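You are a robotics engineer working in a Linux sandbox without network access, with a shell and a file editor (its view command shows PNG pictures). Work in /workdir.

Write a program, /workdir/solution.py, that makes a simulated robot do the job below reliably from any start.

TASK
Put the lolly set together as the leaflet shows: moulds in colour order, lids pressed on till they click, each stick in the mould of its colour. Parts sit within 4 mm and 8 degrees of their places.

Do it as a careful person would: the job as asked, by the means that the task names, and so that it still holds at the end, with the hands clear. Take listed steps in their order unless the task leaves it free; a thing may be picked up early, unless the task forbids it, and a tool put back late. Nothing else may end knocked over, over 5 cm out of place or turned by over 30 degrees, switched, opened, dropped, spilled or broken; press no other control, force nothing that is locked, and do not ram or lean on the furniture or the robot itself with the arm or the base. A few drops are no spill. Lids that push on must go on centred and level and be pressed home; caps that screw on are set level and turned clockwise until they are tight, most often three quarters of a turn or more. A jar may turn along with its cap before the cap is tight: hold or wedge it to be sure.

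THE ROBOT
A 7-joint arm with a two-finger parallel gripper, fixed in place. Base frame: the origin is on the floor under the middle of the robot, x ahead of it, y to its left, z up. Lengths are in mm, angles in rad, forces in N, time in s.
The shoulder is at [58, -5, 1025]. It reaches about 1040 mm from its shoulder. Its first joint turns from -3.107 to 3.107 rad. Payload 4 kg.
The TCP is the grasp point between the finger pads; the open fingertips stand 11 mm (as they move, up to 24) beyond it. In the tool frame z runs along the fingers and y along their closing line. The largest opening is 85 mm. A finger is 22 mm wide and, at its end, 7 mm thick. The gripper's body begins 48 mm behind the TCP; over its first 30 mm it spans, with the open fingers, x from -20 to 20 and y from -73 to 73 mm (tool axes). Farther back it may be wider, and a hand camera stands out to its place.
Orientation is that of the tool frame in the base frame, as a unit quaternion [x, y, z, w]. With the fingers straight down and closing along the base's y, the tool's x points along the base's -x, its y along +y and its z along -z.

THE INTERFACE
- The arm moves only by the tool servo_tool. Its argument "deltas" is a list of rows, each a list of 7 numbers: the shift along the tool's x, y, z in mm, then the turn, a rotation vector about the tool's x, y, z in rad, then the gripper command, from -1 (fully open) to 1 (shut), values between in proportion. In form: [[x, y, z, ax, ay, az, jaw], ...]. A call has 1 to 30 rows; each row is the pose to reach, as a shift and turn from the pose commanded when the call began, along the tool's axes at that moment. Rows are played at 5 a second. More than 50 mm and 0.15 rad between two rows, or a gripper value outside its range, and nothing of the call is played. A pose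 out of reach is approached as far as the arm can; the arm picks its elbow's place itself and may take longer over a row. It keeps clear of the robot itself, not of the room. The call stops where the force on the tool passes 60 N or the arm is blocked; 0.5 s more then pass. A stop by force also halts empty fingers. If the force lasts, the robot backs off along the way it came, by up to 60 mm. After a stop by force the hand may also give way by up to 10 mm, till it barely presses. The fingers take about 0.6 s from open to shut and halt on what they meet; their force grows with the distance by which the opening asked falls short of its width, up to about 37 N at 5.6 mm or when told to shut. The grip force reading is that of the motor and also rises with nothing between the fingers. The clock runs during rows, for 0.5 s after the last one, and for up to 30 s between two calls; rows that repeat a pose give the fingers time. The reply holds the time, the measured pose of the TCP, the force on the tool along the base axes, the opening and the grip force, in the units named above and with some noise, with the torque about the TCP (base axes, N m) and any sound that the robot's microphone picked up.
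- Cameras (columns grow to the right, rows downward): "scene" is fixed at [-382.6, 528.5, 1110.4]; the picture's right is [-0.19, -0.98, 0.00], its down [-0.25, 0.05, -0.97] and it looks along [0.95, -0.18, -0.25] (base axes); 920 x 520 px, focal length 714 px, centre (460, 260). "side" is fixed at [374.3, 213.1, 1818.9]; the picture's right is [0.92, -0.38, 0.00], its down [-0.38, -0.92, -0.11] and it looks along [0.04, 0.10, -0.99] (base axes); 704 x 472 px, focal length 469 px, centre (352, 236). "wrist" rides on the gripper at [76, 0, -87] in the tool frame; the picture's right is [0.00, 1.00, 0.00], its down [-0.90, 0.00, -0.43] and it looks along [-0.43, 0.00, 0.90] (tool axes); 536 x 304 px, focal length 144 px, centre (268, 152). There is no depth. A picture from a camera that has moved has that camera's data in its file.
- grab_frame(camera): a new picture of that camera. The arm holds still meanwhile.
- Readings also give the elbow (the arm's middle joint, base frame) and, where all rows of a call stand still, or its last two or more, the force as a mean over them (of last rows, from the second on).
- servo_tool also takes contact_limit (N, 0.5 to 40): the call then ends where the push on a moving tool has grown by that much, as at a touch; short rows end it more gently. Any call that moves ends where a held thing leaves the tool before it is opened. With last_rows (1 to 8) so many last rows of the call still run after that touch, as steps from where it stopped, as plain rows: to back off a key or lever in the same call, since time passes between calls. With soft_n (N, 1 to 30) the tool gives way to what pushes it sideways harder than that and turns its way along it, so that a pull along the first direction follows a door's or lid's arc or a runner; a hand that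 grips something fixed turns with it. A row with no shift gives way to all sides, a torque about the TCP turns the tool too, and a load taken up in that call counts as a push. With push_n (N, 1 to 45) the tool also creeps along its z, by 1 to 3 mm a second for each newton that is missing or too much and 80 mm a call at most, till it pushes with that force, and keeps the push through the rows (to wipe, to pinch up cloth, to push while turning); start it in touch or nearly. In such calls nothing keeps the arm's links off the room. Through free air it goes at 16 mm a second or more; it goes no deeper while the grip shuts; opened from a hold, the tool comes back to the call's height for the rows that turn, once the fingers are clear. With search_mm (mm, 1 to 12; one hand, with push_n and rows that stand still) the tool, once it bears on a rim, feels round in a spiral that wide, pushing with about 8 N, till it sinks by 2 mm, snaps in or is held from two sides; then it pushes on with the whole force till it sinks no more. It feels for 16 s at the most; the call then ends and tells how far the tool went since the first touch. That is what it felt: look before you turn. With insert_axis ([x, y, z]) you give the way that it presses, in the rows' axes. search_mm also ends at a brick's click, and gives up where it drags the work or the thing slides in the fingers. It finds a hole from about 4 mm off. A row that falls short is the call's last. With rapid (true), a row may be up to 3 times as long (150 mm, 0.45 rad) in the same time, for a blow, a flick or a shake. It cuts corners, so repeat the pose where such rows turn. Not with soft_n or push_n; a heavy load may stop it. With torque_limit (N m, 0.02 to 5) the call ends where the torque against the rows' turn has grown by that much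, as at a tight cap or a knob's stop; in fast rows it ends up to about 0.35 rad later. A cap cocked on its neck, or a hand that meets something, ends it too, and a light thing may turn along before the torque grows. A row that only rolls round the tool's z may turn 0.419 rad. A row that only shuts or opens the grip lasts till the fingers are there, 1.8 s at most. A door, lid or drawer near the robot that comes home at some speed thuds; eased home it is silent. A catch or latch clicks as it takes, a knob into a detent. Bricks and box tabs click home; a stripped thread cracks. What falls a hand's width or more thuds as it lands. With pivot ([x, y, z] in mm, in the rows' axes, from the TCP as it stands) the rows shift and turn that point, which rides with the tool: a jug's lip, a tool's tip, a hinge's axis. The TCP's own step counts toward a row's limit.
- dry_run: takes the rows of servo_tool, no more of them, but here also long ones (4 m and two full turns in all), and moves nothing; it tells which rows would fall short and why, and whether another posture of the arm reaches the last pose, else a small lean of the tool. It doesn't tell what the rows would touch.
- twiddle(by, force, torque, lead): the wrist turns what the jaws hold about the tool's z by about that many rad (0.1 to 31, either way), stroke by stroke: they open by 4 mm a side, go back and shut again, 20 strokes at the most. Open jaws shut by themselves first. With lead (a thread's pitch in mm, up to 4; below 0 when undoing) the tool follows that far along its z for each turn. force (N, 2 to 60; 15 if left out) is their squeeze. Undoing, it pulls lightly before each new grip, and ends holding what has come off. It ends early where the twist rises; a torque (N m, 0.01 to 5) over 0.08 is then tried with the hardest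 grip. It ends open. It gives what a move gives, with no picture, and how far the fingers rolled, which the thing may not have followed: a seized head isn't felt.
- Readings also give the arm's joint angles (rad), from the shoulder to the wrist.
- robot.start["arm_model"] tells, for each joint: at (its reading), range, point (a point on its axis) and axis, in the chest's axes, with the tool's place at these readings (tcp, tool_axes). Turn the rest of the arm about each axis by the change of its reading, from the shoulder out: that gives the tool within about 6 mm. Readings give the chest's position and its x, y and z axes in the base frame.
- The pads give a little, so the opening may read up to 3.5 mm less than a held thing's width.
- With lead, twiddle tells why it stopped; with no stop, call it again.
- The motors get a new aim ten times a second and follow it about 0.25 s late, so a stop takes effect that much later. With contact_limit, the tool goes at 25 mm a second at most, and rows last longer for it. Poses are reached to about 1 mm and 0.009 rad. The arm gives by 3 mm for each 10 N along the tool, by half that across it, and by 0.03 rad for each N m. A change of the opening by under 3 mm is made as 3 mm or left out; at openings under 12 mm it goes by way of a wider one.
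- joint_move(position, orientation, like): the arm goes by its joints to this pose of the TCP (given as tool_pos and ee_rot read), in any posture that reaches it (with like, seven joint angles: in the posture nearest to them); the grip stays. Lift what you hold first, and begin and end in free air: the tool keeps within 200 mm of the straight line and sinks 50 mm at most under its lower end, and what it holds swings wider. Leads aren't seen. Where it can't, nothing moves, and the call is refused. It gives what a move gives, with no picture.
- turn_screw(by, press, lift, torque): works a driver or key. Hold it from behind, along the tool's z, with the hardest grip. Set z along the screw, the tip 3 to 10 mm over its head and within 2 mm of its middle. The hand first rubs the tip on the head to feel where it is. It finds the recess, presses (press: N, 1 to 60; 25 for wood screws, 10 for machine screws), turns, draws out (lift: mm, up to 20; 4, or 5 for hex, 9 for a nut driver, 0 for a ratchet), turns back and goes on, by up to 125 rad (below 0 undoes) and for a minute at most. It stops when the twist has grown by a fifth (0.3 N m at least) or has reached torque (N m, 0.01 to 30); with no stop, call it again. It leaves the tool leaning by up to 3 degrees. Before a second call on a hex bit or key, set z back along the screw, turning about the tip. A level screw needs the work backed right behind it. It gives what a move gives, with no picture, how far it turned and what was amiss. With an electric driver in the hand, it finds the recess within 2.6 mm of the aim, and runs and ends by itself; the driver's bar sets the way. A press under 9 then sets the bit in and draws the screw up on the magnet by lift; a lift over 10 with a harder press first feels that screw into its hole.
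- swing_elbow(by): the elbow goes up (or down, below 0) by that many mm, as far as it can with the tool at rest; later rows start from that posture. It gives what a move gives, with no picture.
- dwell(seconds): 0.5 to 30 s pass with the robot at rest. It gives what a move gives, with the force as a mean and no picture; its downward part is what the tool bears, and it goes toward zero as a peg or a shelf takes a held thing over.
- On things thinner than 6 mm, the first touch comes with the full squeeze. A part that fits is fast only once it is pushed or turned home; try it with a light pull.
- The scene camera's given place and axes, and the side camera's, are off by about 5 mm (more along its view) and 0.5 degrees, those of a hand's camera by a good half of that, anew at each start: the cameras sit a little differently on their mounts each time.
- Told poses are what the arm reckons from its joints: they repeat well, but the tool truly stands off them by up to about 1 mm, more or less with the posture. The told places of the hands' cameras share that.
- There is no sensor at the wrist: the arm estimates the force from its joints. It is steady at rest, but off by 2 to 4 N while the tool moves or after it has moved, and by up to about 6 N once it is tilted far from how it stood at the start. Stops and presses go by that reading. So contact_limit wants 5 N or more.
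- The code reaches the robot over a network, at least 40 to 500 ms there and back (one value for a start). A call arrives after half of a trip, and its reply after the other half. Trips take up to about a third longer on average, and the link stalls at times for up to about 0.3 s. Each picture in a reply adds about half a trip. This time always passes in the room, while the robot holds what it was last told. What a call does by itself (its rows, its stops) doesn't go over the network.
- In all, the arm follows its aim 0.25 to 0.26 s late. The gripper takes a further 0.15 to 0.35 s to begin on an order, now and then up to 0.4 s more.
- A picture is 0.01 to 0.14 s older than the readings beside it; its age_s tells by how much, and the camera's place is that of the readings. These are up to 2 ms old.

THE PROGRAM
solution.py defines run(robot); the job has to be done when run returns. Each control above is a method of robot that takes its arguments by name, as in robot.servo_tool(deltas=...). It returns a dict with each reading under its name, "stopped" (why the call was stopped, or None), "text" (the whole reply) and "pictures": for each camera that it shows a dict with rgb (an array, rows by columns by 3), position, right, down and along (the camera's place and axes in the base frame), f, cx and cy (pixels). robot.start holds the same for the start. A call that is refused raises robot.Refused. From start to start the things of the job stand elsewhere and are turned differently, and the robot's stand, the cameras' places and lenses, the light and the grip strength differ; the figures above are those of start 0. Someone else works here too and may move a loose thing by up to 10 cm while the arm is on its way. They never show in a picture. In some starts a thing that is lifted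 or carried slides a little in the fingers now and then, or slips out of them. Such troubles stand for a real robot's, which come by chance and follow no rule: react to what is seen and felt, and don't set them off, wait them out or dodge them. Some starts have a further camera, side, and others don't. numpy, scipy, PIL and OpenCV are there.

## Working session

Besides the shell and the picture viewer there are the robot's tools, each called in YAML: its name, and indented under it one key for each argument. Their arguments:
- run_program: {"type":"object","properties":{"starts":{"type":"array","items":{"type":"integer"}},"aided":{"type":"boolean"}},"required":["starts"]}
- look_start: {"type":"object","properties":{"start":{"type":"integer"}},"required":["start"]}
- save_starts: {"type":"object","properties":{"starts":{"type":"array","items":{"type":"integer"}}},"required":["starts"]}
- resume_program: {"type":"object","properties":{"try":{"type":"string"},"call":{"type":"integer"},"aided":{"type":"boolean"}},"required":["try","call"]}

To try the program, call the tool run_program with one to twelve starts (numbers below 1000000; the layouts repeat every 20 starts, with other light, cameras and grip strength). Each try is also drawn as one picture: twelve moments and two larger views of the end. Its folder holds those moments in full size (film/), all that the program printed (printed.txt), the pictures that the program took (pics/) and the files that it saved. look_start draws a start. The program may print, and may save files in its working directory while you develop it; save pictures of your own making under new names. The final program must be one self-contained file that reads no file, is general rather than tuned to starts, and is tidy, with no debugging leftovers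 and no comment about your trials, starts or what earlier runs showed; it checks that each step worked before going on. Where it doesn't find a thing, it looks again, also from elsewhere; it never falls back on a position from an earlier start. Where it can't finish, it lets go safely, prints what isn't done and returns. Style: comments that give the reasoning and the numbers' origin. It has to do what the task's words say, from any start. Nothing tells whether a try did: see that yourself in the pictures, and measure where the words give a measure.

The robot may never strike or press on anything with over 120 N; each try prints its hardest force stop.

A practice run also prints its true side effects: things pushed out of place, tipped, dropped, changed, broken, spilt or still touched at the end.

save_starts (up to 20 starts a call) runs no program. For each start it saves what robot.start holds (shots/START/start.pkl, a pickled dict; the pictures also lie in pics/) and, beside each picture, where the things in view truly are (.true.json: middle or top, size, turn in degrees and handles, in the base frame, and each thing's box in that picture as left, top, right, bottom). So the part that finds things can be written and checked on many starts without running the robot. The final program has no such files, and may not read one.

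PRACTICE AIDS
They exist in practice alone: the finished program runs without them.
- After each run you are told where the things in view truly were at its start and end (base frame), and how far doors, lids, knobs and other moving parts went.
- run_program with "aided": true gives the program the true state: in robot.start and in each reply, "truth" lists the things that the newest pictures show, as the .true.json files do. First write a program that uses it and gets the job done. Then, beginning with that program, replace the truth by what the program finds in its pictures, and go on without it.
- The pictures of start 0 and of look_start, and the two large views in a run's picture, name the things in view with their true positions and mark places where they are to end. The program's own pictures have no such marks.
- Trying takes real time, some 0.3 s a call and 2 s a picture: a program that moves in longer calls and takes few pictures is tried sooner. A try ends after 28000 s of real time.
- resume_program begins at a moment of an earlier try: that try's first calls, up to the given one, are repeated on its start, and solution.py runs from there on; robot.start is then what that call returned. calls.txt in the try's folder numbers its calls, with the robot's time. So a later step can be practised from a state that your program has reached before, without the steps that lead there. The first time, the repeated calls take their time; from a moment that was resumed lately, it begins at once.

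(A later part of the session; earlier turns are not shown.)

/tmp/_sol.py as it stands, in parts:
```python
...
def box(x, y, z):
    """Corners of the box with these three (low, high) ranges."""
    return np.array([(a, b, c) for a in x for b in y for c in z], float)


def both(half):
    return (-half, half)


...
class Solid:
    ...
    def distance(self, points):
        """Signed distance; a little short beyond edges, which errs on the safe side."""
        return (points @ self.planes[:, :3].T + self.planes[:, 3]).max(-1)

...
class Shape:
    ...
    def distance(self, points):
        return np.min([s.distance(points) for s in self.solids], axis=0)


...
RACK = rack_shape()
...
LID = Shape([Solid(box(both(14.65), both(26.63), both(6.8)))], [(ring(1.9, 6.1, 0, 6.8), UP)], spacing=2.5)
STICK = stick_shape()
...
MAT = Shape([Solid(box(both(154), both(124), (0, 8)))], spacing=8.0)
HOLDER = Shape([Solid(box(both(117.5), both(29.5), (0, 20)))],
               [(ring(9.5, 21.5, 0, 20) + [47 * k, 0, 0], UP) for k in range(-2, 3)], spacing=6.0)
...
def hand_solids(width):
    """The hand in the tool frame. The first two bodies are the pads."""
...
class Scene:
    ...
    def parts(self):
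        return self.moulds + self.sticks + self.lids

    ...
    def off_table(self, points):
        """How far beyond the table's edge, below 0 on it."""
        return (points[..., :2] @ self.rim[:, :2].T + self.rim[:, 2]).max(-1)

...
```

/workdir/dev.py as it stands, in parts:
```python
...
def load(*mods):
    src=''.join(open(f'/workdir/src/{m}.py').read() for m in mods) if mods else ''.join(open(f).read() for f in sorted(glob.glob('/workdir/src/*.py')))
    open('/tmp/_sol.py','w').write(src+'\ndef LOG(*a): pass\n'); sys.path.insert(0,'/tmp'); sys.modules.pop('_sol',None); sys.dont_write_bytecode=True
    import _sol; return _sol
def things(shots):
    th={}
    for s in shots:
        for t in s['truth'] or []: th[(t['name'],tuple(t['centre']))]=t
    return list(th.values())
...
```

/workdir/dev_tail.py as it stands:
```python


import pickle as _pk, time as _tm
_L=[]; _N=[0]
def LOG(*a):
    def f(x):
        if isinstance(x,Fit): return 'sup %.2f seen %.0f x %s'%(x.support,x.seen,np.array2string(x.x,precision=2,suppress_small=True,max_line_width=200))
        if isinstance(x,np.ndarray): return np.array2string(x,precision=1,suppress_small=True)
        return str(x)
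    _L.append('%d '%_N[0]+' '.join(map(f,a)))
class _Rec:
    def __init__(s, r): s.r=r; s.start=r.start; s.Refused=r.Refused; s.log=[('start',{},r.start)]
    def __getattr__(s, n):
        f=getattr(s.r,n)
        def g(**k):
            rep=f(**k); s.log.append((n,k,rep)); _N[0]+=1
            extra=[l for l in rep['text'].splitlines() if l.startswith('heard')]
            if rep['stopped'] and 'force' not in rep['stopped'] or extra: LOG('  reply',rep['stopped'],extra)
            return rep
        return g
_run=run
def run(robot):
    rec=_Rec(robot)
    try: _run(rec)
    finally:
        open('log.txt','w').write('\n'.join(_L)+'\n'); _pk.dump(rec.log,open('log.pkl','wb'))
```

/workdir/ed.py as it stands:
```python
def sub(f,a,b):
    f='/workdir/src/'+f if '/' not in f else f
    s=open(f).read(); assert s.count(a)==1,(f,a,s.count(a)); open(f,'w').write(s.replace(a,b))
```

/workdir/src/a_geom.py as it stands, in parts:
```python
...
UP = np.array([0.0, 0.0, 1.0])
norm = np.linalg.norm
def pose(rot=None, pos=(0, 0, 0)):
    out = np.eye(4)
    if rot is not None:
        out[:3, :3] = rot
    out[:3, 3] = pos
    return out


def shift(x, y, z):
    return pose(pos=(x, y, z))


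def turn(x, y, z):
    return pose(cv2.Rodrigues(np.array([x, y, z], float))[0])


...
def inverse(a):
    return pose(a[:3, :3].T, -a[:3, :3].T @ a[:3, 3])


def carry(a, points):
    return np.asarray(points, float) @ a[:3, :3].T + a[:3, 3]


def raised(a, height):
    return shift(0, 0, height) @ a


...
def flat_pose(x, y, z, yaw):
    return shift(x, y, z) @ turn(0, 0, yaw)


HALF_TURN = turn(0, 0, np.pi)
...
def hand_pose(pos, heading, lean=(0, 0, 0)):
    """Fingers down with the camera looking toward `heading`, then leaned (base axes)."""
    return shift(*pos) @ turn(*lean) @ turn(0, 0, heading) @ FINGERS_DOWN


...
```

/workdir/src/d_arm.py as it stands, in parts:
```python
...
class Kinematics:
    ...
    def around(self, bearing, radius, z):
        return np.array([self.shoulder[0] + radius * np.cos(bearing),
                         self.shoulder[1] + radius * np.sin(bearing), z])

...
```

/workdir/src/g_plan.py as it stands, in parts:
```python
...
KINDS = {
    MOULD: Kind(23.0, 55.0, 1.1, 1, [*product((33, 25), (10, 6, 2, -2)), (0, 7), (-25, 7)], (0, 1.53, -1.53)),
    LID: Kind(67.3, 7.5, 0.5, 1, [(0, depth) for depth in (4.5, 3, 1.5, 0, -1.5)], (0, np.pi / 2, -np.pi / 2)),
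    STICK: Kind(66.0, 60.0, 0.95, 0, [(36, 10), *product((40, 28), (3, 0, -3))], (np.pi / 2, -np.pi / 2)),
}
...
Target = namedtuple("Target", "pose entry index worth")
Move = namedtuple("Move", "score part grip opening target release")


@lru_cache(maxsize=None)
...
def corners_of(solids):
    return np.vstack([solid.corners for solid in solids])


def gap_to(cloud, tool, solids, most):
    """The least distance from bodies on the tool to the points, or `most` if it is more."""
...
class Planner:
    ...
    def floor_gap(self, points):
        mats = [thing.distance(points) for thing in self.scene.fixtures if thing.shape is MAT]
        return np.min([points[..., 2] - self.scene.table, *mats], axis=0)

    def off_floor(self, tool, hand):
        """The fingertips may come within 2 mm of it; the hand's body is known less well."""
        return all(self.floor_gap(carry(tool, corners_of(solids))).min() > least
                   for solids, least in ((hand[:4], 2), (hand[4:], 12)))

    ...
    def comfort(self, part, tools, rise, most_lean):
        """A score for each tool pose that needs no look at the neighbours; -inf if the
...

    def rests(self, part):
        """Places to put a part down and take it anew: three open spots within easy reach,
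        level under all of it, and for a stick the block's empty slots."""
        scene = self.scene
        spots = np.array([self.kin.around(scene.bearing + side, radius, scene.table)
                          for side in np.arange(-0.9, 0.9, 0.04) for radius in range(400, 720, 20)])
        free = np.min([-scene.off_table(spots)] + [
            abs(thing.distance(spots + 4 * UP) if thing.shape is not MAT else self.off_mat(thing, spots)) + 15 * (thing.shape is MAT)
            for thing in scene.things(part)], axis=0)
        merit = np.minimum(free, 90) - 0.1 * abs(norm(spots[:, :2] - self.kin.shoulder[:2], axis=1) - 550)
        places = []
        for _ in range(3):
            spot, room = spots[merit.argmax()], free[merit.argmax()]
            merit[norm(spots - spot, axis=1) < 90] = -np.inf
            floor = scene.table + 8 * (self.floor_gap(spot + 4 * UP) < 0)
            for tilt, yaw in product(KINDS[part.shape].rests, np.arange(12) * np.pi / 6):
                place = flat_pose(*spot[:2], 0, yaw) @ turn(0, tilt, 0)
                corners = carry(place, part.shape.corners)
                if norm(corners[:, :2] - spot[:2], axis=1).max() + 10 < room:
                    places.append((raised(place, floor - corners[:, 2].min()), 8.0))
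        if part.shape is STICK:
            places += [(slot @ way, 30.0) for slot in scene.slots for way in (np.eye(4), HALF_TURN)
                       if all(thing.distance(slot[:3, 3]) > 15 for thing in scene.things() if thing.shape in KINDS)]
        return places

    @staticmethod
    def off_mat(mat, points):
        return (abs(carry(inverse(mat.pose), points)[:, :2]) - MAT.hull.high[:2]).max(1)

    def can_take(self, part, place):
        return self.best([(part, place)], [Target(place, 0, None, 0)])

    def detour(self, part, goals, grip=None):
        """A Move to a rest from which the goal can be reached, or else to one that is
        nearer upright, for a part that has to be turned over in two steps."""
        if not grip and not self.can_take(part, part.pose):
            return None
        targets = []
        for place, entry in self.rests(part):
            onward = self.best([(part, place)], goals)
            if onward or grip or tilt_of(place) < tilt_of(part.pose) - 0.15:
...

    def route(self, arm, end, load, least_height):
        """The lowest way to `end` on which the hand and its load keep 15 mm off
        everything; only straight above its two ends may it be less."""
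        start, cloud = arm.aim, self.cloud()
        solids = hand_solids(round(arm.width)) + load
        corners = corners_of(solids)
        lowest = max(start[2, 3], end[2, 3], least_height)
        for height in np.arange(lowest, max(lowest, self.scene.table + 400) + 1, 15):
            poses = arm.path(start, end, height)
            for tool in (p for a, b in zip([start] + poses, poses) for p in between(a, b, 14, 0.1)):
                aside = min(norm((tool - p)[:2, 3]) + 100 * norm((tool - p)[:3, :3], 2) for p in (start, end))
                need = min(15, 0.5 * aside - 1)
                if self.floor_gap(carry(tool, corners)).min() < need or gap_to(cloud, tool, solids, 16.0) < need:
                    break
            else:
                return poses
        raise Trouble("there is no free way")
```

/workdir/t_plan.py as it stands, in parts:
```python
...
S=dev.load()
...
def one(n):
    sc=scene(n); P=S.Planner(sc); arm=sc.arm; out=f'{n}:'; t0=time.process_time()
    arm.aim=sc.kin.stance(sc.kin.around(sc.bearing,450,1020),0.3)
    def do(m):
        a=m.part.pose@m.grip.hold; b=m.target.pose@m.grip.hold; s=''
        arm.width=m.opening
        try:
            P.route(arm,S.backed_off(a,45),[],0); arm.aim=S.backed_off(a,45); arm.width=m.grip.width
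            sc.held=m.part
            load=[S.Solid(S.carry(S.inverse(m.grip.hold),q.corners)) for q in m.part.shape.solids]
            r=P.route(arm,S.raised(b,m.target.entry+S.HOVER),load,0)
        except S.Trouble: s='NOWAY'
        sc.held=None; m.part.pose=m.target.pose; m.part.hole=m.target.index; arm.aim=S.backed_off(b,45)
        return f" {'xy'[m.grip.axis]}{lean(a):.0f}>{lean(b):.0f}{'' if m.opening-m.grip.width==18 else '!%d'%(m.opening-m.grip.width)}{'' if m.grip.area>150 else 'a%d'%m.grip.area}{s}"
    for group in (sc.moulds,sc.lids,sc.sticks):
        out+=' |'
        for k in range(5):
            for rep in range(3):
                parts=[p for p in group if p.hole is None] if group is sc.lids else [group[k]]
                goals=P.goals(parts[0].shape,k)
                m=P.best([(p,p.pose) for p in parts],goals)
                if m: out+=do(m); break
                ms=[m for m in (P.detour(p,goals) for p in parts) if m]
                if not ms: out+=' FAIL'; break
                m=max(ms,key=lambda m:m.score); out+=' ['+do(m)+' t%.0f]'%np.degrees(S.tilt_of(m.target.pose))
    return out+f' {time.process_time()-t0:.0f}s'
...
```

View /workdir/runs/013_start3/film.png

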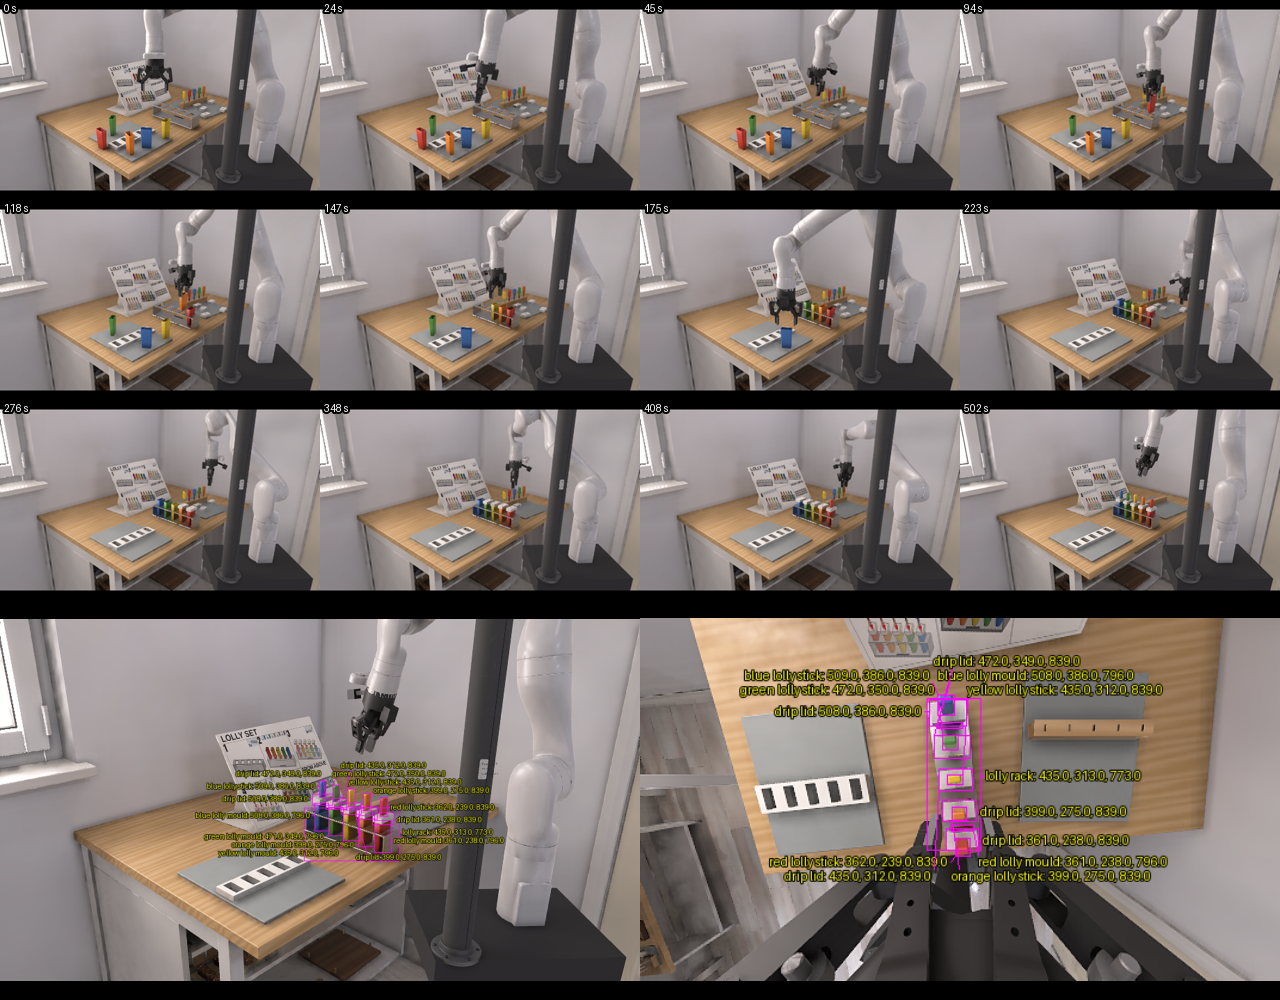

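```bash
cd /workdir; cat > lg.py <<'EOF'
import sys,re,collections,numpy as np
st=collections.defaultdict(list)
for d in sys.argv[1:]:
    for l in open(d+'/log.txt'):
        m=re.match(r'(\d+) (\w+) (.*?) ?(\d+) sup ([\d.]+) seen (\d+)',l)
        if m: st[(m[2],m[3].split()[-1] if m[3] else '','1' if int(m[4])<3 else 'n')].append((float(m[5]),int(m[6]),d[5:]+':'+m[1]))
for k,v in sorted(st.items()):
    v=[x for x in v if x[1]>20]
    if v: s=np.array([x[0] for x in v]); print(k,len(v),np.percentile(s,[0,5,50,100]).round(2),min(v))
EOF
python3 lg.py runs/013_*; grep -hE "insert|press|reply|trouble" runs/013_start3/log.txt; grep -E "insert lid|press" runs/013_start2/log.txt
```

```text
('base', 'lid', '1') 10 [0.76 0.79 0.86 0.92] (0.76, 52, '013_start2:230')
('base', 'mould', '1') 14 [0.44 0.54 0.66 0.73] (0.44, 108, '013_start2:133')
('confirm', 'lid', '1') 20 [0.79 0.88 0.92 0.97] (0.79, 92, '013_start2:106')
('confirm', 'lid', 'n') 10 [0.79 0.79 0.85 0.91] (0.79, 211, '013_start2:33')
('confirm', 'mould', '1') 20 [0.59 0.61 0.78 0.88] (0.59, 67, '013_start2:62')
('confirm', 'mould', 'n') 10 [0.6  0.61 0.74 0.84] (0.6, 223, '013_start3:33')
('confirm', 'stick', '1') 20 [0.49 0.6  0.86 0.92] (0.49, 30, '013_start3:261')
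('confirm', 'stick', 'n') 20 [0.67 0.67 0.76 0.82] (0.67, 84, '013_start3:33')
('gone', 'lid', '1') 17 [0.79 0.79 0.93 0.98] (0.79, 44, '013_start2:124')
('gone', 'mould', '1') 7 [0.68 0.69 0.75 0.86] (0.68, 87, '013_start3:50')
('gone', 'rack', '1') 8 [0.24 0.27 0.42 0.6 ] (0.24, 177, '013_start2:189')
('gone', 'stick', '1') 35 [0.43 0.57 0.74 0.99] (0.43, 57, '013_start2:106')
('rack', '', '1') 34 [0.55 0.58 0.68 0.87] (0.55, 85, '013_start3:101')
('slid', 'lid', '1') 14 [0.76 0.77 0.88 0.94] (0.76, 89, '013_start2:133')
('slid', 'mould', '1') 10 [0.51 0.52 0.58 0.66] (0.51, 105, '013_start2:56')
('slid', 'stick', '1') 10 [0.48 0.48 0.58 0.76] (0.48, 58, '013_start3:299')
('steady', 'lid', '1') 14 [0.71 0.78 0.88 0.94] (0.71, 88, '013_start2:133')
('steady', 'mould', '1') 10 [0.48 0.5  0.57 0.64] (0.48, 105, '013_start2:56')
('steady', 'stick', '1') 10 [0.41 0.41 0.55 0.76] (0.41, 58, '013_start3:299')
44 insert red mould (0, 0) -0.3 [-1.  -0.1  3.4] 0.0
59 insert orange mould (0, 0) 0.5 [ 0.  -1.3  3.9] 0.0
74 insert yellow mould (0, 0) 1.4 [-1.8 -0.4  2.2] 0.0
88 insert green mould (0, 0) 0.5 [-1.2 -1.4  4.7] 0.0
103 insert blue mould (0, 0) 0.1 [ 0.8 -1.2  4.7] 0.0
120 insert lid (0, 0) -0.1 [ 0.2 -0.8  4.8] 1.0
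121   reply stopped in row 4: the force on the tool changed by as much as was asked; the commanded pose now lies on the row's line, as far along as the tool got ['heard: snap']
121 press 14 [-0.5 -0.6  2.7] -0.1 heard: snap
138 insert lid (0, 0) 6.9 [-0.8 -2.2  1.8] 1.0
145 insert lid (0, 0) 6.5 [ 0.2 -0.9  1.6] 2.0
152 insert lid (0.7, 0) 6.6 [-0.7  0.3  1.9] 3.0
159 insert lid (-0.7, 0) -0.0 [-0.6 -0.7  3.9] 3.0
160 press 14 [-0.2 -0.4  5.3] -1.3 
162   reply stopped in row 7: the force on the tool changed by as much as was asked; the commanded pose now lies on the row's line, as far along as the tool got ['heard: snap']
162 press 24 [-1.2 -0.6  1.4] -0.5 heard: snap
181 insert lid (0, 0) -0.6 [-0.8 -0.6  1.2] 0.0
182 press 14 [-0.7 -1.1  1.6] 0.0 
184   reply stopped in row 8: the force on the tool changed by as much as was asked; the commanded pose now lies on the row's line, as far along as the tool got ['heard: snap']
184 press 24 [-0.6 -1.9  3.1] 1.2 heard: snap
203 insert lid (0, 0) -0.5 [ 0.  -0.3  4.2] 1.0
204 press 14 [-1.5 -0.9  2.9] -1.1 
206   reply stopped in row 9: the force on the tool changed by as much as was asked; the commanded pose now lies on the row's line, as far along as the tool got ['heard: snap']
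206 press 24 [-1.2 -0.8  3.8] -0.2 heard: snap
225 insert lid (0, 0) -0.4 [-0.5 -1.1  3.9] 1.0
226 press 14 [-1.7 -1.2  3. ] -1.1 
228   reply stopped in row 9: the force on the tool changed by as much as was asked; the commanded pose now lies on the row's line, as far along as the tool got ['heard: snap']
228 press 24 [-1.7 -0.7  3.6] -0.1 heard: snap
243 insert red stick (0, 0) -0.6 [-0.1 -0.3  2.9] 0.0
257 insert orange stick (0, 0) -0.3 [-0.4 -0.4  3.7] 0.0
272 insert yellow stick (0, 0) -0.7 [-0.1 -1.1  3.3] 0.0
287 insert green stick (0, 0) -0.2 [-0.3 -1.1  2.5] 0.0
301 insert blue stick (0, 0) -0.8 [-0.3 -0.8  3.4] 0.0
117 insert lid (0, 0) -0.0 [1.  1.5 2.6] 1.0
118 press 14 [2.  1.2 1.7] -0.4 heard: snap
135 insert lid (0, 0) -0.1 [0.6 0.8 4. ] 0.0
136 press 14 [ 0.1  1.1 -0.5] -0.7 heard: snap
153 insert lid (0, 0) -0.0 [ 0.3 -0.6  4.2] 1.0
154 press 14 [0.1 0.  1.7] -1.6 
156 press 24 [ 1.9 -0.8  0.6] -0.1 heard: snap
173 insert lid (0, 0) 7.6 [0.2 0.6 2.7] 0.0
180 insert lid (0, 0) 0.1 [1.1 0.8 2.4] 0.0
181 press 14 [0.8 0.  2.3] 0.3 
183 press 24 [ 1.6 -1.8  1.8] 1.3 heard: snap
200 insert lid (0, 0) 0.5 [ 1. -1.  1.] 8.0
201 press 14 [ 1.  -1.7  2.6] 0.1 
203 press 24 [ 1.7 -1.7  2.1] 1.4 heard: snap
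```

```bash
cd /workdir; sed -n '/^13[0-9] /p;/^14[0-9] /p;/^15[0-9] /p' runs/013_start3/log.txt | cut -c1-120; python3 - <<'EOF'
import pickle,numpy as np
from scipy.spatial.transform import Rotation as Ro
L=pickle.load(open('runs/013_start3/log.pkl','rb'))
for i in range(130,166):
    n,k,r=L[i]
    if 'tool_pos' in r: tp=r['tool_pos']; z=Ro.from_quat(r['ee_rot']).as_matrix()[:,2]
    if n=='grab_frame':
        t=min([t for t in r['truth'] if 'lid' in t['name']],key=lambda t:np.linalg.norm(np.array(t['centre'])-tp))
        print(i,tp,np.degrees(np.arccos(-z[2])).round(1),t['centre'],t['tilt'],t['yaw'])
EOF
```

```text
136 steady lid 1 sup 0.90 seen 98 x [-0.11 -0.13 -0.29 -0.    0.03  0.  ]
136 slid lid 1 sup 0.92 seen 98 x [ 0.14 -0.16 -0.68 -0.    0.04  0.  ]
136 rack  2 sup 0.58 seen 124 x [-0.32  0.08 -0.14  0.    0.   -0.   -0.    0.    0.   -0.  ]
136 base orange mould 2 sup 0.67 seen 104 x [ 0.3   0.    0.08 -0.    0.    0.01]
138 insert lid (0, 0) 6.9 [-0.8 -2.2  1.8] 1.0
143 steady lid 1 sup 0.88 seen 98 x [ 0.08 -0.03 -0.12 -0.    0.01 -0.  ]
143 slid lid 1 sup 0.89 seen 97 x [ 0.28 -0.06 -0.34 -0.    0.02 -0.  ]
143 rack  2 sup 0.59 seen 125 x [-0.14  0.2  -0.3   0.    0.    0.   -0.    0.    0.   -0.  ]
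143 base orange mould 2 sup 0.66 seen 108 x [ 0.08  0.02  0.18 -0.    0.    0.  ]
145 insert lid (0, 0) 6.5 [ 0.2 -0.9  1.6] 2.0
150 steady lid 1 sup 0.89 seen 98 x [ 0.06 -0.01 -0.02  0.    0.01 -0.  ]
150 slid lid 1 sup 0.89 seen 97 x [ 0.16 -0.03 -0.16  0.    0.01 -0.  ]
150 rack  2 sup 0.57 seen 126 x [-0.24  0.03 -0.43 -0.    0.   -0.   -0.    0.   -0.    0.  ]
150 base orange mould 2 sup 0.62 seen 108 x [-0.05 -0.15  0.03 -0.    0.   -0.  ]
152 insert lid (0.7, 0) 6.6 [-0.7  0.3  1.9] 3.0
157 steady lid 1 sup 0.87 seen 97 x [ 0.05 -0.02 -0.13  0.   -0.    0.  ]
157 slid lid 1 sup 0.86 seen 97 x [ 0.1  -0.02 -0.15 -0.    0.    0.  ]
157 rack  2 sup 0.59 seen 124 x [-0.32  0.14 -0.47 -0.    0.   -0.   -0.   -0.    0.   -0.  ]
157 base orange mould 2 sup 0.60 seen 107 x [-0.05 -0.07  0.01 -0.    0.   -0.  ]
159 insert lid (-0.7, 0) -0.0 [-0.6 -0.7  3.9] 3.0
134 [346.4, 221.7, 885.4] 0.1 [346.0, 222.0, 871.0] 0 46.0
136 [399.3, 276.0, 877.6] 0.1 [399.0, 277.0, 863.0] 0 46.0
141 [345.0, 220.4, 884.5] 1.3 [345.0, 221.0, 870.0] 1 45.0
143 [399.4, 275.8, 876.5] 1.6 [400.0, 276.0, 862.0] 1 45.0
148 [344.6, 219.3, 884.7] 2.2 [344.0, 220.0, 870.0] 2 45.0
150 [399.9, 276.1, 876.8] 2.2 [400.0, 277.0, 863.0] 2 45.0
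155 [343.7, 219.1, 884.6] 2.9 [343.0, 219.0, 870.0] 3 45.0
157 [399.2, 276.0, 876.3] 2.9 [399.0, 276.0, 862.0] 3 45.0
```

```bash
cd /workdir; python3 - <<'EOF'
from ed import sub
s=open('src/g_plan.py').read()
i=s.index('    def rests(self, part):'); j=s.index('    def route(self')
s=s[:i]+'''    def rests(self, part):
        """Places to put a part down and take it anew: two open spots within easy reach,
        level under all of it, and for a stick the block's empty slots."""
        scene = self.scene
        spots = np.array([self.kin.around(scene.bearing + side, radius, scene.table + 4)
                          for side in np.arange(-0.9, 0.9, 0.04) for radius in range(400, 720, 20)])
        free, level = -scene.off_table(spots), np.inf
        for thing in scene.things(part):
            outside = (abs(carry(inverse(thing.pose), spots)[:, :2]) - thing.shape.hull.high[:2]).max(1)
            if thing.shape is MAT:
                level = np.minimum(level, abs(outside))
            else:
                free = np.minimum(free, outside if thing.shape in (RACK, HOLDER) else thing.distance(spots))
        merit = np.minimum(np.minimum(free, 2 * level), 110)
        merit -= 0.1 * abs(norm(spots[:, :2] - self.kin.shoulder[:2], axis=1) - 560)
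        targets = []
        for _ in range(2):
            spot, room = spots[merit.argmax()], np.minimum(free - 10, level)[merit.argmax()]
            merit[norm(spots - spot, axis=1) < 130] = -np.inf
            floor = scene.table + 8 * (self.floor_gap(spot) < 0)
            for tilt, yaw in product(KINDS[part.shape].rests, np.arange(12) * np.pi / 6):
                place = flat_pose(*spot[:2], 0, yaw) @ turn(0, tilt, 0)
                corners = carry(place, part.shape.corners)
                if norm(corners[:, :2] - spot[:2], axis=1).max() < room:
                    targets.append(Target(raised(place, floor - corners[:, 2].min()), 8.0, None, 0.0))
        if part.shape is STICK:
            targets += [Target(slot @ way, 30.0, None, 0.0) for slot in scene.slots for way in (np.eye(4), HALF_TURN)
                        if all(other.distance(slot[:3, 3]) > 15 for other in scene.things() if other.shape in KINDS)]
        return targets

    def can_take(self, part, place):
        return self.best([(part, place)], [Target(place, 0.0, None, 0.0)])

    def detour(self, part, goals, grip=None):
        """The first Move of the shortest chain of rests that ends at one of the goals:
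        a part that lies the wrong way is turned and stood up step by step."""
        if not grip and not self.can_take(part, part.pose):
            return None
        rests = left = self.rests(part)
        for _ in range(3 if goals else 0):
            onward = [self.best([(part, rest.pose)], goals) for rest in left]
            leading = [rest._replace(worth=move.score - 5) for rest, move in zip(left, onward) if move]
            left = [rest for rest, move in zip(left, onward) if not move]
            if not leading:
                break
            move = self.best([(part, part.pose)], leading, grip)
            if move:
                return move
            goals = sorted(leading, key=lambda rest: -rest.worth)[:24]
        return self.best([(part, None)], rests, grip) if grip and rests else None

    def raking(self, lid):
        """For a lid that no grip reaches, as behind the row of sticks: the best push with the
        shut fingertips that brings it within reach. Returns a Rake, or None."""
        scene, others = self.scene, [t for t in self.scene.things(lid) if t.shape is not MAT]

        def footing(place):
            return np.array([self.floor_gap(carry(place, points)).min() for points in (LID.skin, [(0, 0, 0)])])

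        rakes = []
        for axis, side, veer in product((0, 1), (1, -1), (0, 0.22, -0.22)):
            # A flat pusher keeps a face square as long as it veers by no more than this.
            face = side * lid.pose[:3, axis] * [1, 1, 0]
            way = carry(turn(0, 0, veer), face / norm(face))
            ends = []
            for length in range(15, 270, 15):
                place = shift(*way * length) @ lid.pose
                if (abs(footing(place) - footing(lid.pose)).max() > 2.5 or scene.off_table(place[:3, 3]) > -35
                        or min(other.distance(carry(place, LID.skin)).min() for other in others) < 3 or len(ends) > 2):
                    break
                if self.can_take(lid, place):
                    ends.append(length)
            pusher = ends and self.pusher(lid, face / norm(face), way * ends[-1])
            if pusher:
                score = pusher[0] + 0.5 * len(ends) - ends[-1] / 100 - 2 * abs(veer)
                rakes.append(Rake(score, lid, pusher[1], way * ends[-1]))
        return max(rakes, key=first, default=None)

    def pusher(self, lid, face, stroke):
        """(score, tool pose) with the fingertips just behind the lid and 3 mm over the floor."""
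        hand, cloud, own = hand_solids(0), self.cloud(lid), carry(lid.pose, LID.skin)
        behind = lid.pose[:3, 3] + face * (((own - lid.pose[:3, 3]) @ face).min() - 8)
        swept = behind + np.linspace(-15 * face, stroke, 12)[:, None] + box(both(12), both(12), [0])
        floor = self.scene.table + 8 * (self.floor_gap(swept * [1, 1, 0] + (self.scene.table + 4) * UP).min() < 0)
        best = None
        for heading, lean, toward in product(np.arange(4) * np.pi / 2, (0, 0.15, 0.3, 0.45, 0.6), np.arange(8) * np.pi / 4):
            tool = hand_pose(behind, np.arctan2(face[1], face[0]) + heading, carry(turn(0, 0, toward), face) * lean)
            tips = carry(tool, corners_of(hand[:4]))
            low = tips[tips[:, 2] < tips[:, 2].min() + 10]
            tool = raised(shift(*(behind - low.mean(0)) * [1, 1, 0]) @ tool, floor + 3 - low[:, 2].min())
            stops = np.array([shift(*stroke * share) @ tool for share in np.linspace(0, 1, 7)])
            score = self.comfort(lid, stops, 30, 1.0).min() - 0.3 * abs(np.sin(2 * toward))
            if score + 3 <= (best[0] if best else -np.inf):
                continue
            for _ in range(10):  # back off until it can be lowered past the lid
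                if min(gap_to(own, raised(stops[0], up), hand, 5.0) for up in (0, 10, 20)) > 4:
                    break
                stops[0] = shift(*-3 * face) @ stops[0]
            gap = min(gap_to(cloud, stop, hand, 12.0) for stop in stops)
            if gap > 5 and self.off_floor(tool, hand) and (best is None or score + gap / 4 > best[0]):
                best = score + gap / 4, (stops[0], stops[-1])
        return best

'''+s[j:]
s=s.replace('''Move = namedtuple("Move", "score part grip opening target release")
''','''Move = namedtuple("Move", "score part grip opening target release")
Rake = namedtuple("Rake", "score part tools stroke")
''')
open('src/g_plan.py','w').write(s)
sub('/workdir/t_plan.py',"""                if not ms: out+=' FAIL'; break
""","""                if not ms and group is sc.lids:
                    r=P.raking(parts[0])
                    if r: out+=' RAKE%.0f(l%.0f s%.1f)'%(S.norm(r.stroke),lean(r.tools[0]),r.score); parts[0].pose=S.shift(*r.stroke)@parts[0].pose; continue
                if not ms: out+=' FAIL'; break
""")
sub('/workdir/t_plan.py','range(3):','range(4):')
EOF
export OMP_NUM_THREADS=1 OPENBLAS_NUM_THREADS=1; python3 t_plan.py 0 4 8 10 13 19 17 6 7 16
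```

```text
0: | y16>16 y9>9 y0>0 y0>0 y0>0 | y9>9 y0>0 y0>0 y4>4 RAKE45(l17 s3.7) y16>16!12 | y16>16 x24>24 x4>4 x16>16 x9>9 8s
4: | y0>0 y0>0 y0>0 y0>0 y0>0 | y0>0 y3>16 y0>0!12 y0>0 FAIL | x4>4 x33>33 x0>0 x24>24 x9>9 6s
8: | y0>0 y0>0 y0>0 y0>0 y0>0 | y0>0 y0>0 y0>0 x0>0 RAKE90(l26 s1.5) y9>9 | x0>0 x16>16 x0>0 x9>9 x4>4 7s
10: | y0>0 y0>0 [ y30>58 t0] y0>0 y0>0 y0>0 | y0>0 y0>0 y0>0 y4>4 RAKE45(l9 s2.3) y0>0 | x0>0 x4>4 x0>0 x0>0 x0>0 8s
13: | y0>0 y0>0 y0>0 y16>16 y9>9 | y0>0 y0>0 y0>0 y6>9 RAKE75(l26 s1.3) y5>24 | x4>4 x16>16 x0>0 x9>9 y16>16 3s
19: | y0>0 y0>0 [ y19>18 t88] [ y30>58 t0] y0>0 y0>0 y0>0 | y0>0 y17>0 y9>9!12 y0>0 FAIL | x0>0 x16>16 x0>0 x9>9 y9>9 10s
17: | y0>0 y0>0 FAIL y0>0 y0>0 | y0>0 y0>0 y16>4 y6>16 y17>24 | x0>0 x0>0 x0>0 x0>0 x0>0 2s
6: | y0>0 y0>0 [ y10>2 t88] y55>33 y0>0 y0>0 | y0>0 y0>0 y0>0 y0>0 y31>4 | x0>0 x16>16 x0>0 x16>16 x9>9 4s
7: | y4>4 y0>0 [ y13>74 t0] y0>0 y0>0 y0>0 | y0>0 y0>0 y0>0 y0>0 y0>0 | x0>0 x0>0 x0>0 x0>0 x0>0 4s
16: | y0>0 y0>0 [ y13>74 t0] y0>0 y0>0 y0>0 | y20>0 y0>0 y6>16 y10>16 y9>9 | x0>0 x16>16 x0>0 x9>9 x4>4 2s
```

```bash
cd /workdir && wc -l src/*.py dev_tail.py && cat src/a_geom.py src/b_shapes.py
```

```text
   86 src/a_geom.py
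  148 src/b_shapes.py
  193 src/c_vision.py
  165 src/d_arm.py
  284 src/e_find.py
  326 src/f_scene.py
  303 src/g_plan.py
  268 src/h_job.py
   26 dev_tail.py
 1799 total
from collections import namedtuple
from copy import copy
from functools import lru_cache
from itertools import product

import cv2
import numpy as np
from scipy import fft, ndimage
from scipy.spatial import ConvexHull
from scipy.spatial.transform import Rotation

# ----------------------------------------------------------------------------
# Poses: 4 x 4 matrices, in mm and rad
# ----------------------------------------------------------------------------

UP = np.array([0.0, 0.0, 1.0])
norm = np.linalg.norm


def pose(rot=None, pos=(0, 0, 0)):
    out = np.eye(4)
    if rot is not None:
        out[:3, :3] = rot
    out[:3, 3] = pos
    return out


def shift(x, y, z):
    return pose(pos=(x, y, z))


def turn(x, y, z):
    return pose(cv2.Rodrigues(np.array([x, y, z], float))[0])


def nudge(six):
    """The pose made of a shift (first three) and a rotation vector (last three)."""
    return pose(cv2.Rodrigues(np.array(six[3:6], float))[0], six[:3])


def rotvec(a):
    return Rotation.from_matrix(a[:3, :3]).as_rotvec()


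def inverse(a):
    return pose(a[:3, :3].T, -a[:3, :3].T @ a[:3, 3])


def carry(a, points):
    return np.asarray(points, float) @ a[:3, :3].T + a[:3, 3]


def raised(a, height):
    return shift(0, 0, height) @ a


def wrap(angle):
    return (angle + np.pi) % (2 * np.pi) - np.pi


def yaw_of(a):
    return np.arctan2(a[1, 0], a[0, 0])


def tilt_of(a):
    return np.arccos(np.clip(a[2, 2], -1, 1))


def flat_pose(x, y, z, yaw):
    return shift(x, y, z) @ turn(0, 0, yaw)


HALF_TURN = turn(0, 0, np.pi)
FINGERS_DOWN = turn(0, np.pi, 0)


def hand_pose(pos, heading, lean=(0, 0, 0)):
    """Fingers down with the camera looking toward `heading`, then leaned (base axes)."""
    return shift(*pos) @ turn(*lean) @ turn(0, 0, heading) @ FINGERS_DOWN


def heading_and_lean(tool):
    """The reverse of hand_pose."""
    axis = np.cross(-UP, tool[:3, 2])
    lean = axis / max(norm(axis), 1e-9) * np.arctan2(norm(axis), -tool[2, 2])
    return yaw_of(turn(*-lean) @ tool @ FINGERS_DOWN), lean


# ----------------------------------------------------------------------------
# Shapes. Sizes are measured from close pictures of the set and of the hand.
# A part's origin is its middle, x is its thin way, y its wide way, z up.
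# ----------------------------------------------------------------------------

def box(x, y, z):
    """Corners of the box with these three (low, high) ranges."""
    return np.array([(a, b, c) for a in x for b in y for c in z], float)


def both(half):
    return (-half, half)


def ring(half_x, half_y, radius, z):
    """A level rectangle with rounded corners."""
    points = []
    for k, (sx, sy) in enumerate(((1, 1), (-1, 1), (-1, -1), (1, -1))):
        for angle in np.pi / 2 * (k + np.array([0, 0.5, 1] if radius else [0])):
            points.append((sx * (half_x - radius) + radius * np.cos(angle),
                           sy * (half_y - radius) + radius * np.sin(angle), z))
    return np.array(points)


class Solid:
    """A convex body: its corners, face planes, and edges with both faces' normals."""

    def __init__(self, *corners):
        self.corners = np.vstack(corners)
        hull = ConvexHull(self.corners)
        self.planes = np.unique(hull.equations.round(4), axis=0)
        self.middle = self.corners.mean(0)
        self.radius = norm(self.corners - self.middle, axis=1).max()
        self.low, self.high = self.corners.min(0), self.corners.max(0)
        self.triangles = self.corners[hull.simplices]
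        self.edges = []
        for face, neighbours in enumerate(hull.neighbors):
            for opposite, other in enumerate(neighbours):
                one, two = hull.equations[face, :3], hull.equations[other, :3]
                if other > face and one @ two < 0.999:
                    self.edges.append((*np.delete(self.triangles[face], opposite, 0), one, two))

    def distance(self, points):
        """Signed distance; a little short beyond edges, which errs on the safe side."""
        return (points @ self.planes[:, :3].T + self.planes[:, 3]).max(-1)

    def hides(self, eye, points):
        """Whether the sight line from the eye to each point runs through the body."""
        gap = self.planes[:, :3] @ eye + self.planes[:, 3] + 0.15  # its own edges stay in sight
        rate = (points - eye) @ self.planes[:, :3].T
        meet = -gap / np.where(abs(rate) < 1e-9, 1e-9, rate)
        enter = np.where(rate < 0, meet, 0).max(1)
        return enter < np.minimum(np.where(rate >= 0, meet, 1).min(1), 1)

    def skin(self, spacing):
        """Points spread over the surface, corners and edges first."""
        points = [self.corners]
        for a, b, _, _ in self.edges:
            points.append(np.linspace(a, b, int(norm(b - a) / spacing) + 2))
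        for a, b, c in self.triangles:
            n = int(max(norm(b - a), norm(c - a)) / spacing) + 2
            points.append([a + (b - a) * i / n + (c - a) * j / n for i in range(n) for j in range(n - i)])
        points = np.vstack(points)
        keep = np.unique(np.round(points / spacing), axis=0, return_index=True)[1]
        return np.vstack([self.corners, points[keep]])


class Shape:
    """Convex bodies, and points along their edges for matching with pictures.
    Marks are closed outlines (points, normal) on a face whose inside looks dark."""

    def __init__(self, solids, marks=(), spacing=3.0, creases=True):
        self.solids = solids
        self.corners = np.vstack([s.corners for s in solids])
        self.radius = norm(self.corners, axis=1).max()
        self.hull = Solid(self.corners)
        self.skin = np.vstack([s.skin(min(1.4 * spacing, 15)) for s in solids])
        lines = [(a, b, one, two, s.middle, creases and one @ two < 0.3, False)
                 for s in solids for a, b, one, two in s.edges]
        for outline, normal in marks:
            lines += [(a, b, normal, normal, outline.mean(0), True, True)
                      for a, b in zip(outline, np.roll(outline, 1, 0))]
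        rows = []
        for a, b, *rest in lines:
            count = int(round(norm(b - a) / spacing))
            rows += [(a + (b - a) * (k + 0.5) / count, (b - a) / norm(b - a), *rest) for k in range(count)]
        (self.points, self.along, self.face1, self.face2, self.inside,
         self.crease, self.mark) = (np.array(column) for column in zip(*rows))

    def distance(self, points):
        return np.min([s.distance(points) for s in self.solids], axis=0)


def stick_shape():
    handle = Solid(*[ring(5.6 - inset, 9.6 - inset, 3 - 0.6 * inset, z)
                     for inset, z in ((1.5, 52.5), (0, 49.5), (0, 10.5), (1.5, 7.5))])
    blade = Solid(box(both(1.4), both(5), (-48.5, 7.5)), box(both(1.4), both(2), (-52.5, 7.5)))
    return Shape([handle, blade], spacing=2.5, creases=False)


def rack_shape():
    plates = [box(both(135), both(34), (31.4, 33)), box(both(135), both(39.5), (-33, -24.5))]
    plates += [box((side * 135, side * 133.4), both(34), (-24.5, 31.4)) for side in (-1, 1)]
    holes = [(ring(11.6, 23.7, 0, 33) + [PITCH * k, 0, 0], UP) for k in range(-2, 3)]
    return Shape([Solid(plate) for plate in plates], holes, spacing=6.0)


PITCH = 52.0
RACK = rack_shape()
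MOULD = Shape([Solid(ring(11.8, 23.8, 4, 45), ring(8, 20, 4, -45))],
              [(ring(9.7, 21.7, 1.9, 45), UP)], creases=False)
LID = Shape([Solid(box(both(14.65), both(26.63), both(6.8)))], [(ring(1.9, 6.1, 0, 6.8), UP)], spacing=2.5)
STICK = stick_shape()

# Fixed things, with their origin on the table top. The leaflet's is the middle of
# its lower edge; it is an A3 sheet that leans back by 30 degrees, toward its y.
MAT = Shape([Solid(box(both(154), both(124), (0, 8)))], spacing=8.0)
HOLDER = Shape([Solid(box(both(117.5), both(29.5), (0, 20)))],
               [(ring(9.5, 21.5, 0, 20) + [47 * k, 0, 0], UP) for k in range(-2, 3)], spacing=6.0)
BLOCK = Shape([Solid(box(both(118), both(12.5), (0, 38)))], spacing=8.0)
LEAFLET = Shape([Solid(box(both(212), (0, 400), (0, 1)), box(both(212), (150, 400), (1, 262)))], spacing=30.0)


def fingertip(width):
    """How far the fingertips stand beyond the TCP: they swing on 57 mm links."""
    return 23.9 - 0.94 * (57.15 - np.sqrt(57.15 ** 2 - (width / 2 - 5) ** 2))


@lru_cache(maxsize=None)
def hand_solids(width):
    """The hand in the tool frame. The first two bodies are the pads."""
    half, tip = width / 2, fingertip(width)
    side = [
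        np.vstack([box(both(11), (half, half + 7.5), (tip - 38, tip - 3)),
                   box(both(8), (half, half + 7.5), (tip - 3, tip))]),
        box(both(8), (half + 7, half + 14.5), (tip - 45, tip - 6)),
        np.vstack([box(both(15), (half + 1, half + 15), (tip - 39, tip - 50)),
                   box(both(15), (half + 20, half + 35), (tip - 47, tip - 55)),
                   box(both(19.5), (8, 58 + 0.42 * half), (-72, -100)),
                   box(both(19.5), (half - 2, half + 10), (tip - 52, tip - 60))])]
    bodies = [corners * [1, s, 1] for corners in side for s in (1, -1)]
    bodies += [np.vstack([box(both(19), both(23), (-48, -50)), box(both(22), both(45), (-82, -100))]),
               np.vstack([ring(30, 45, 25, -92), ring(45, 45, 44, -115), ring(47, 47, 46, -340)]),
               box((20, 104), both(19), (-132, -80)),      # the hand camera on its bracket
               box((20, 88), both(48), (-195, -155))]      # the arm's own camera housing
    return [Solid(corners) for corners in bodies]
```

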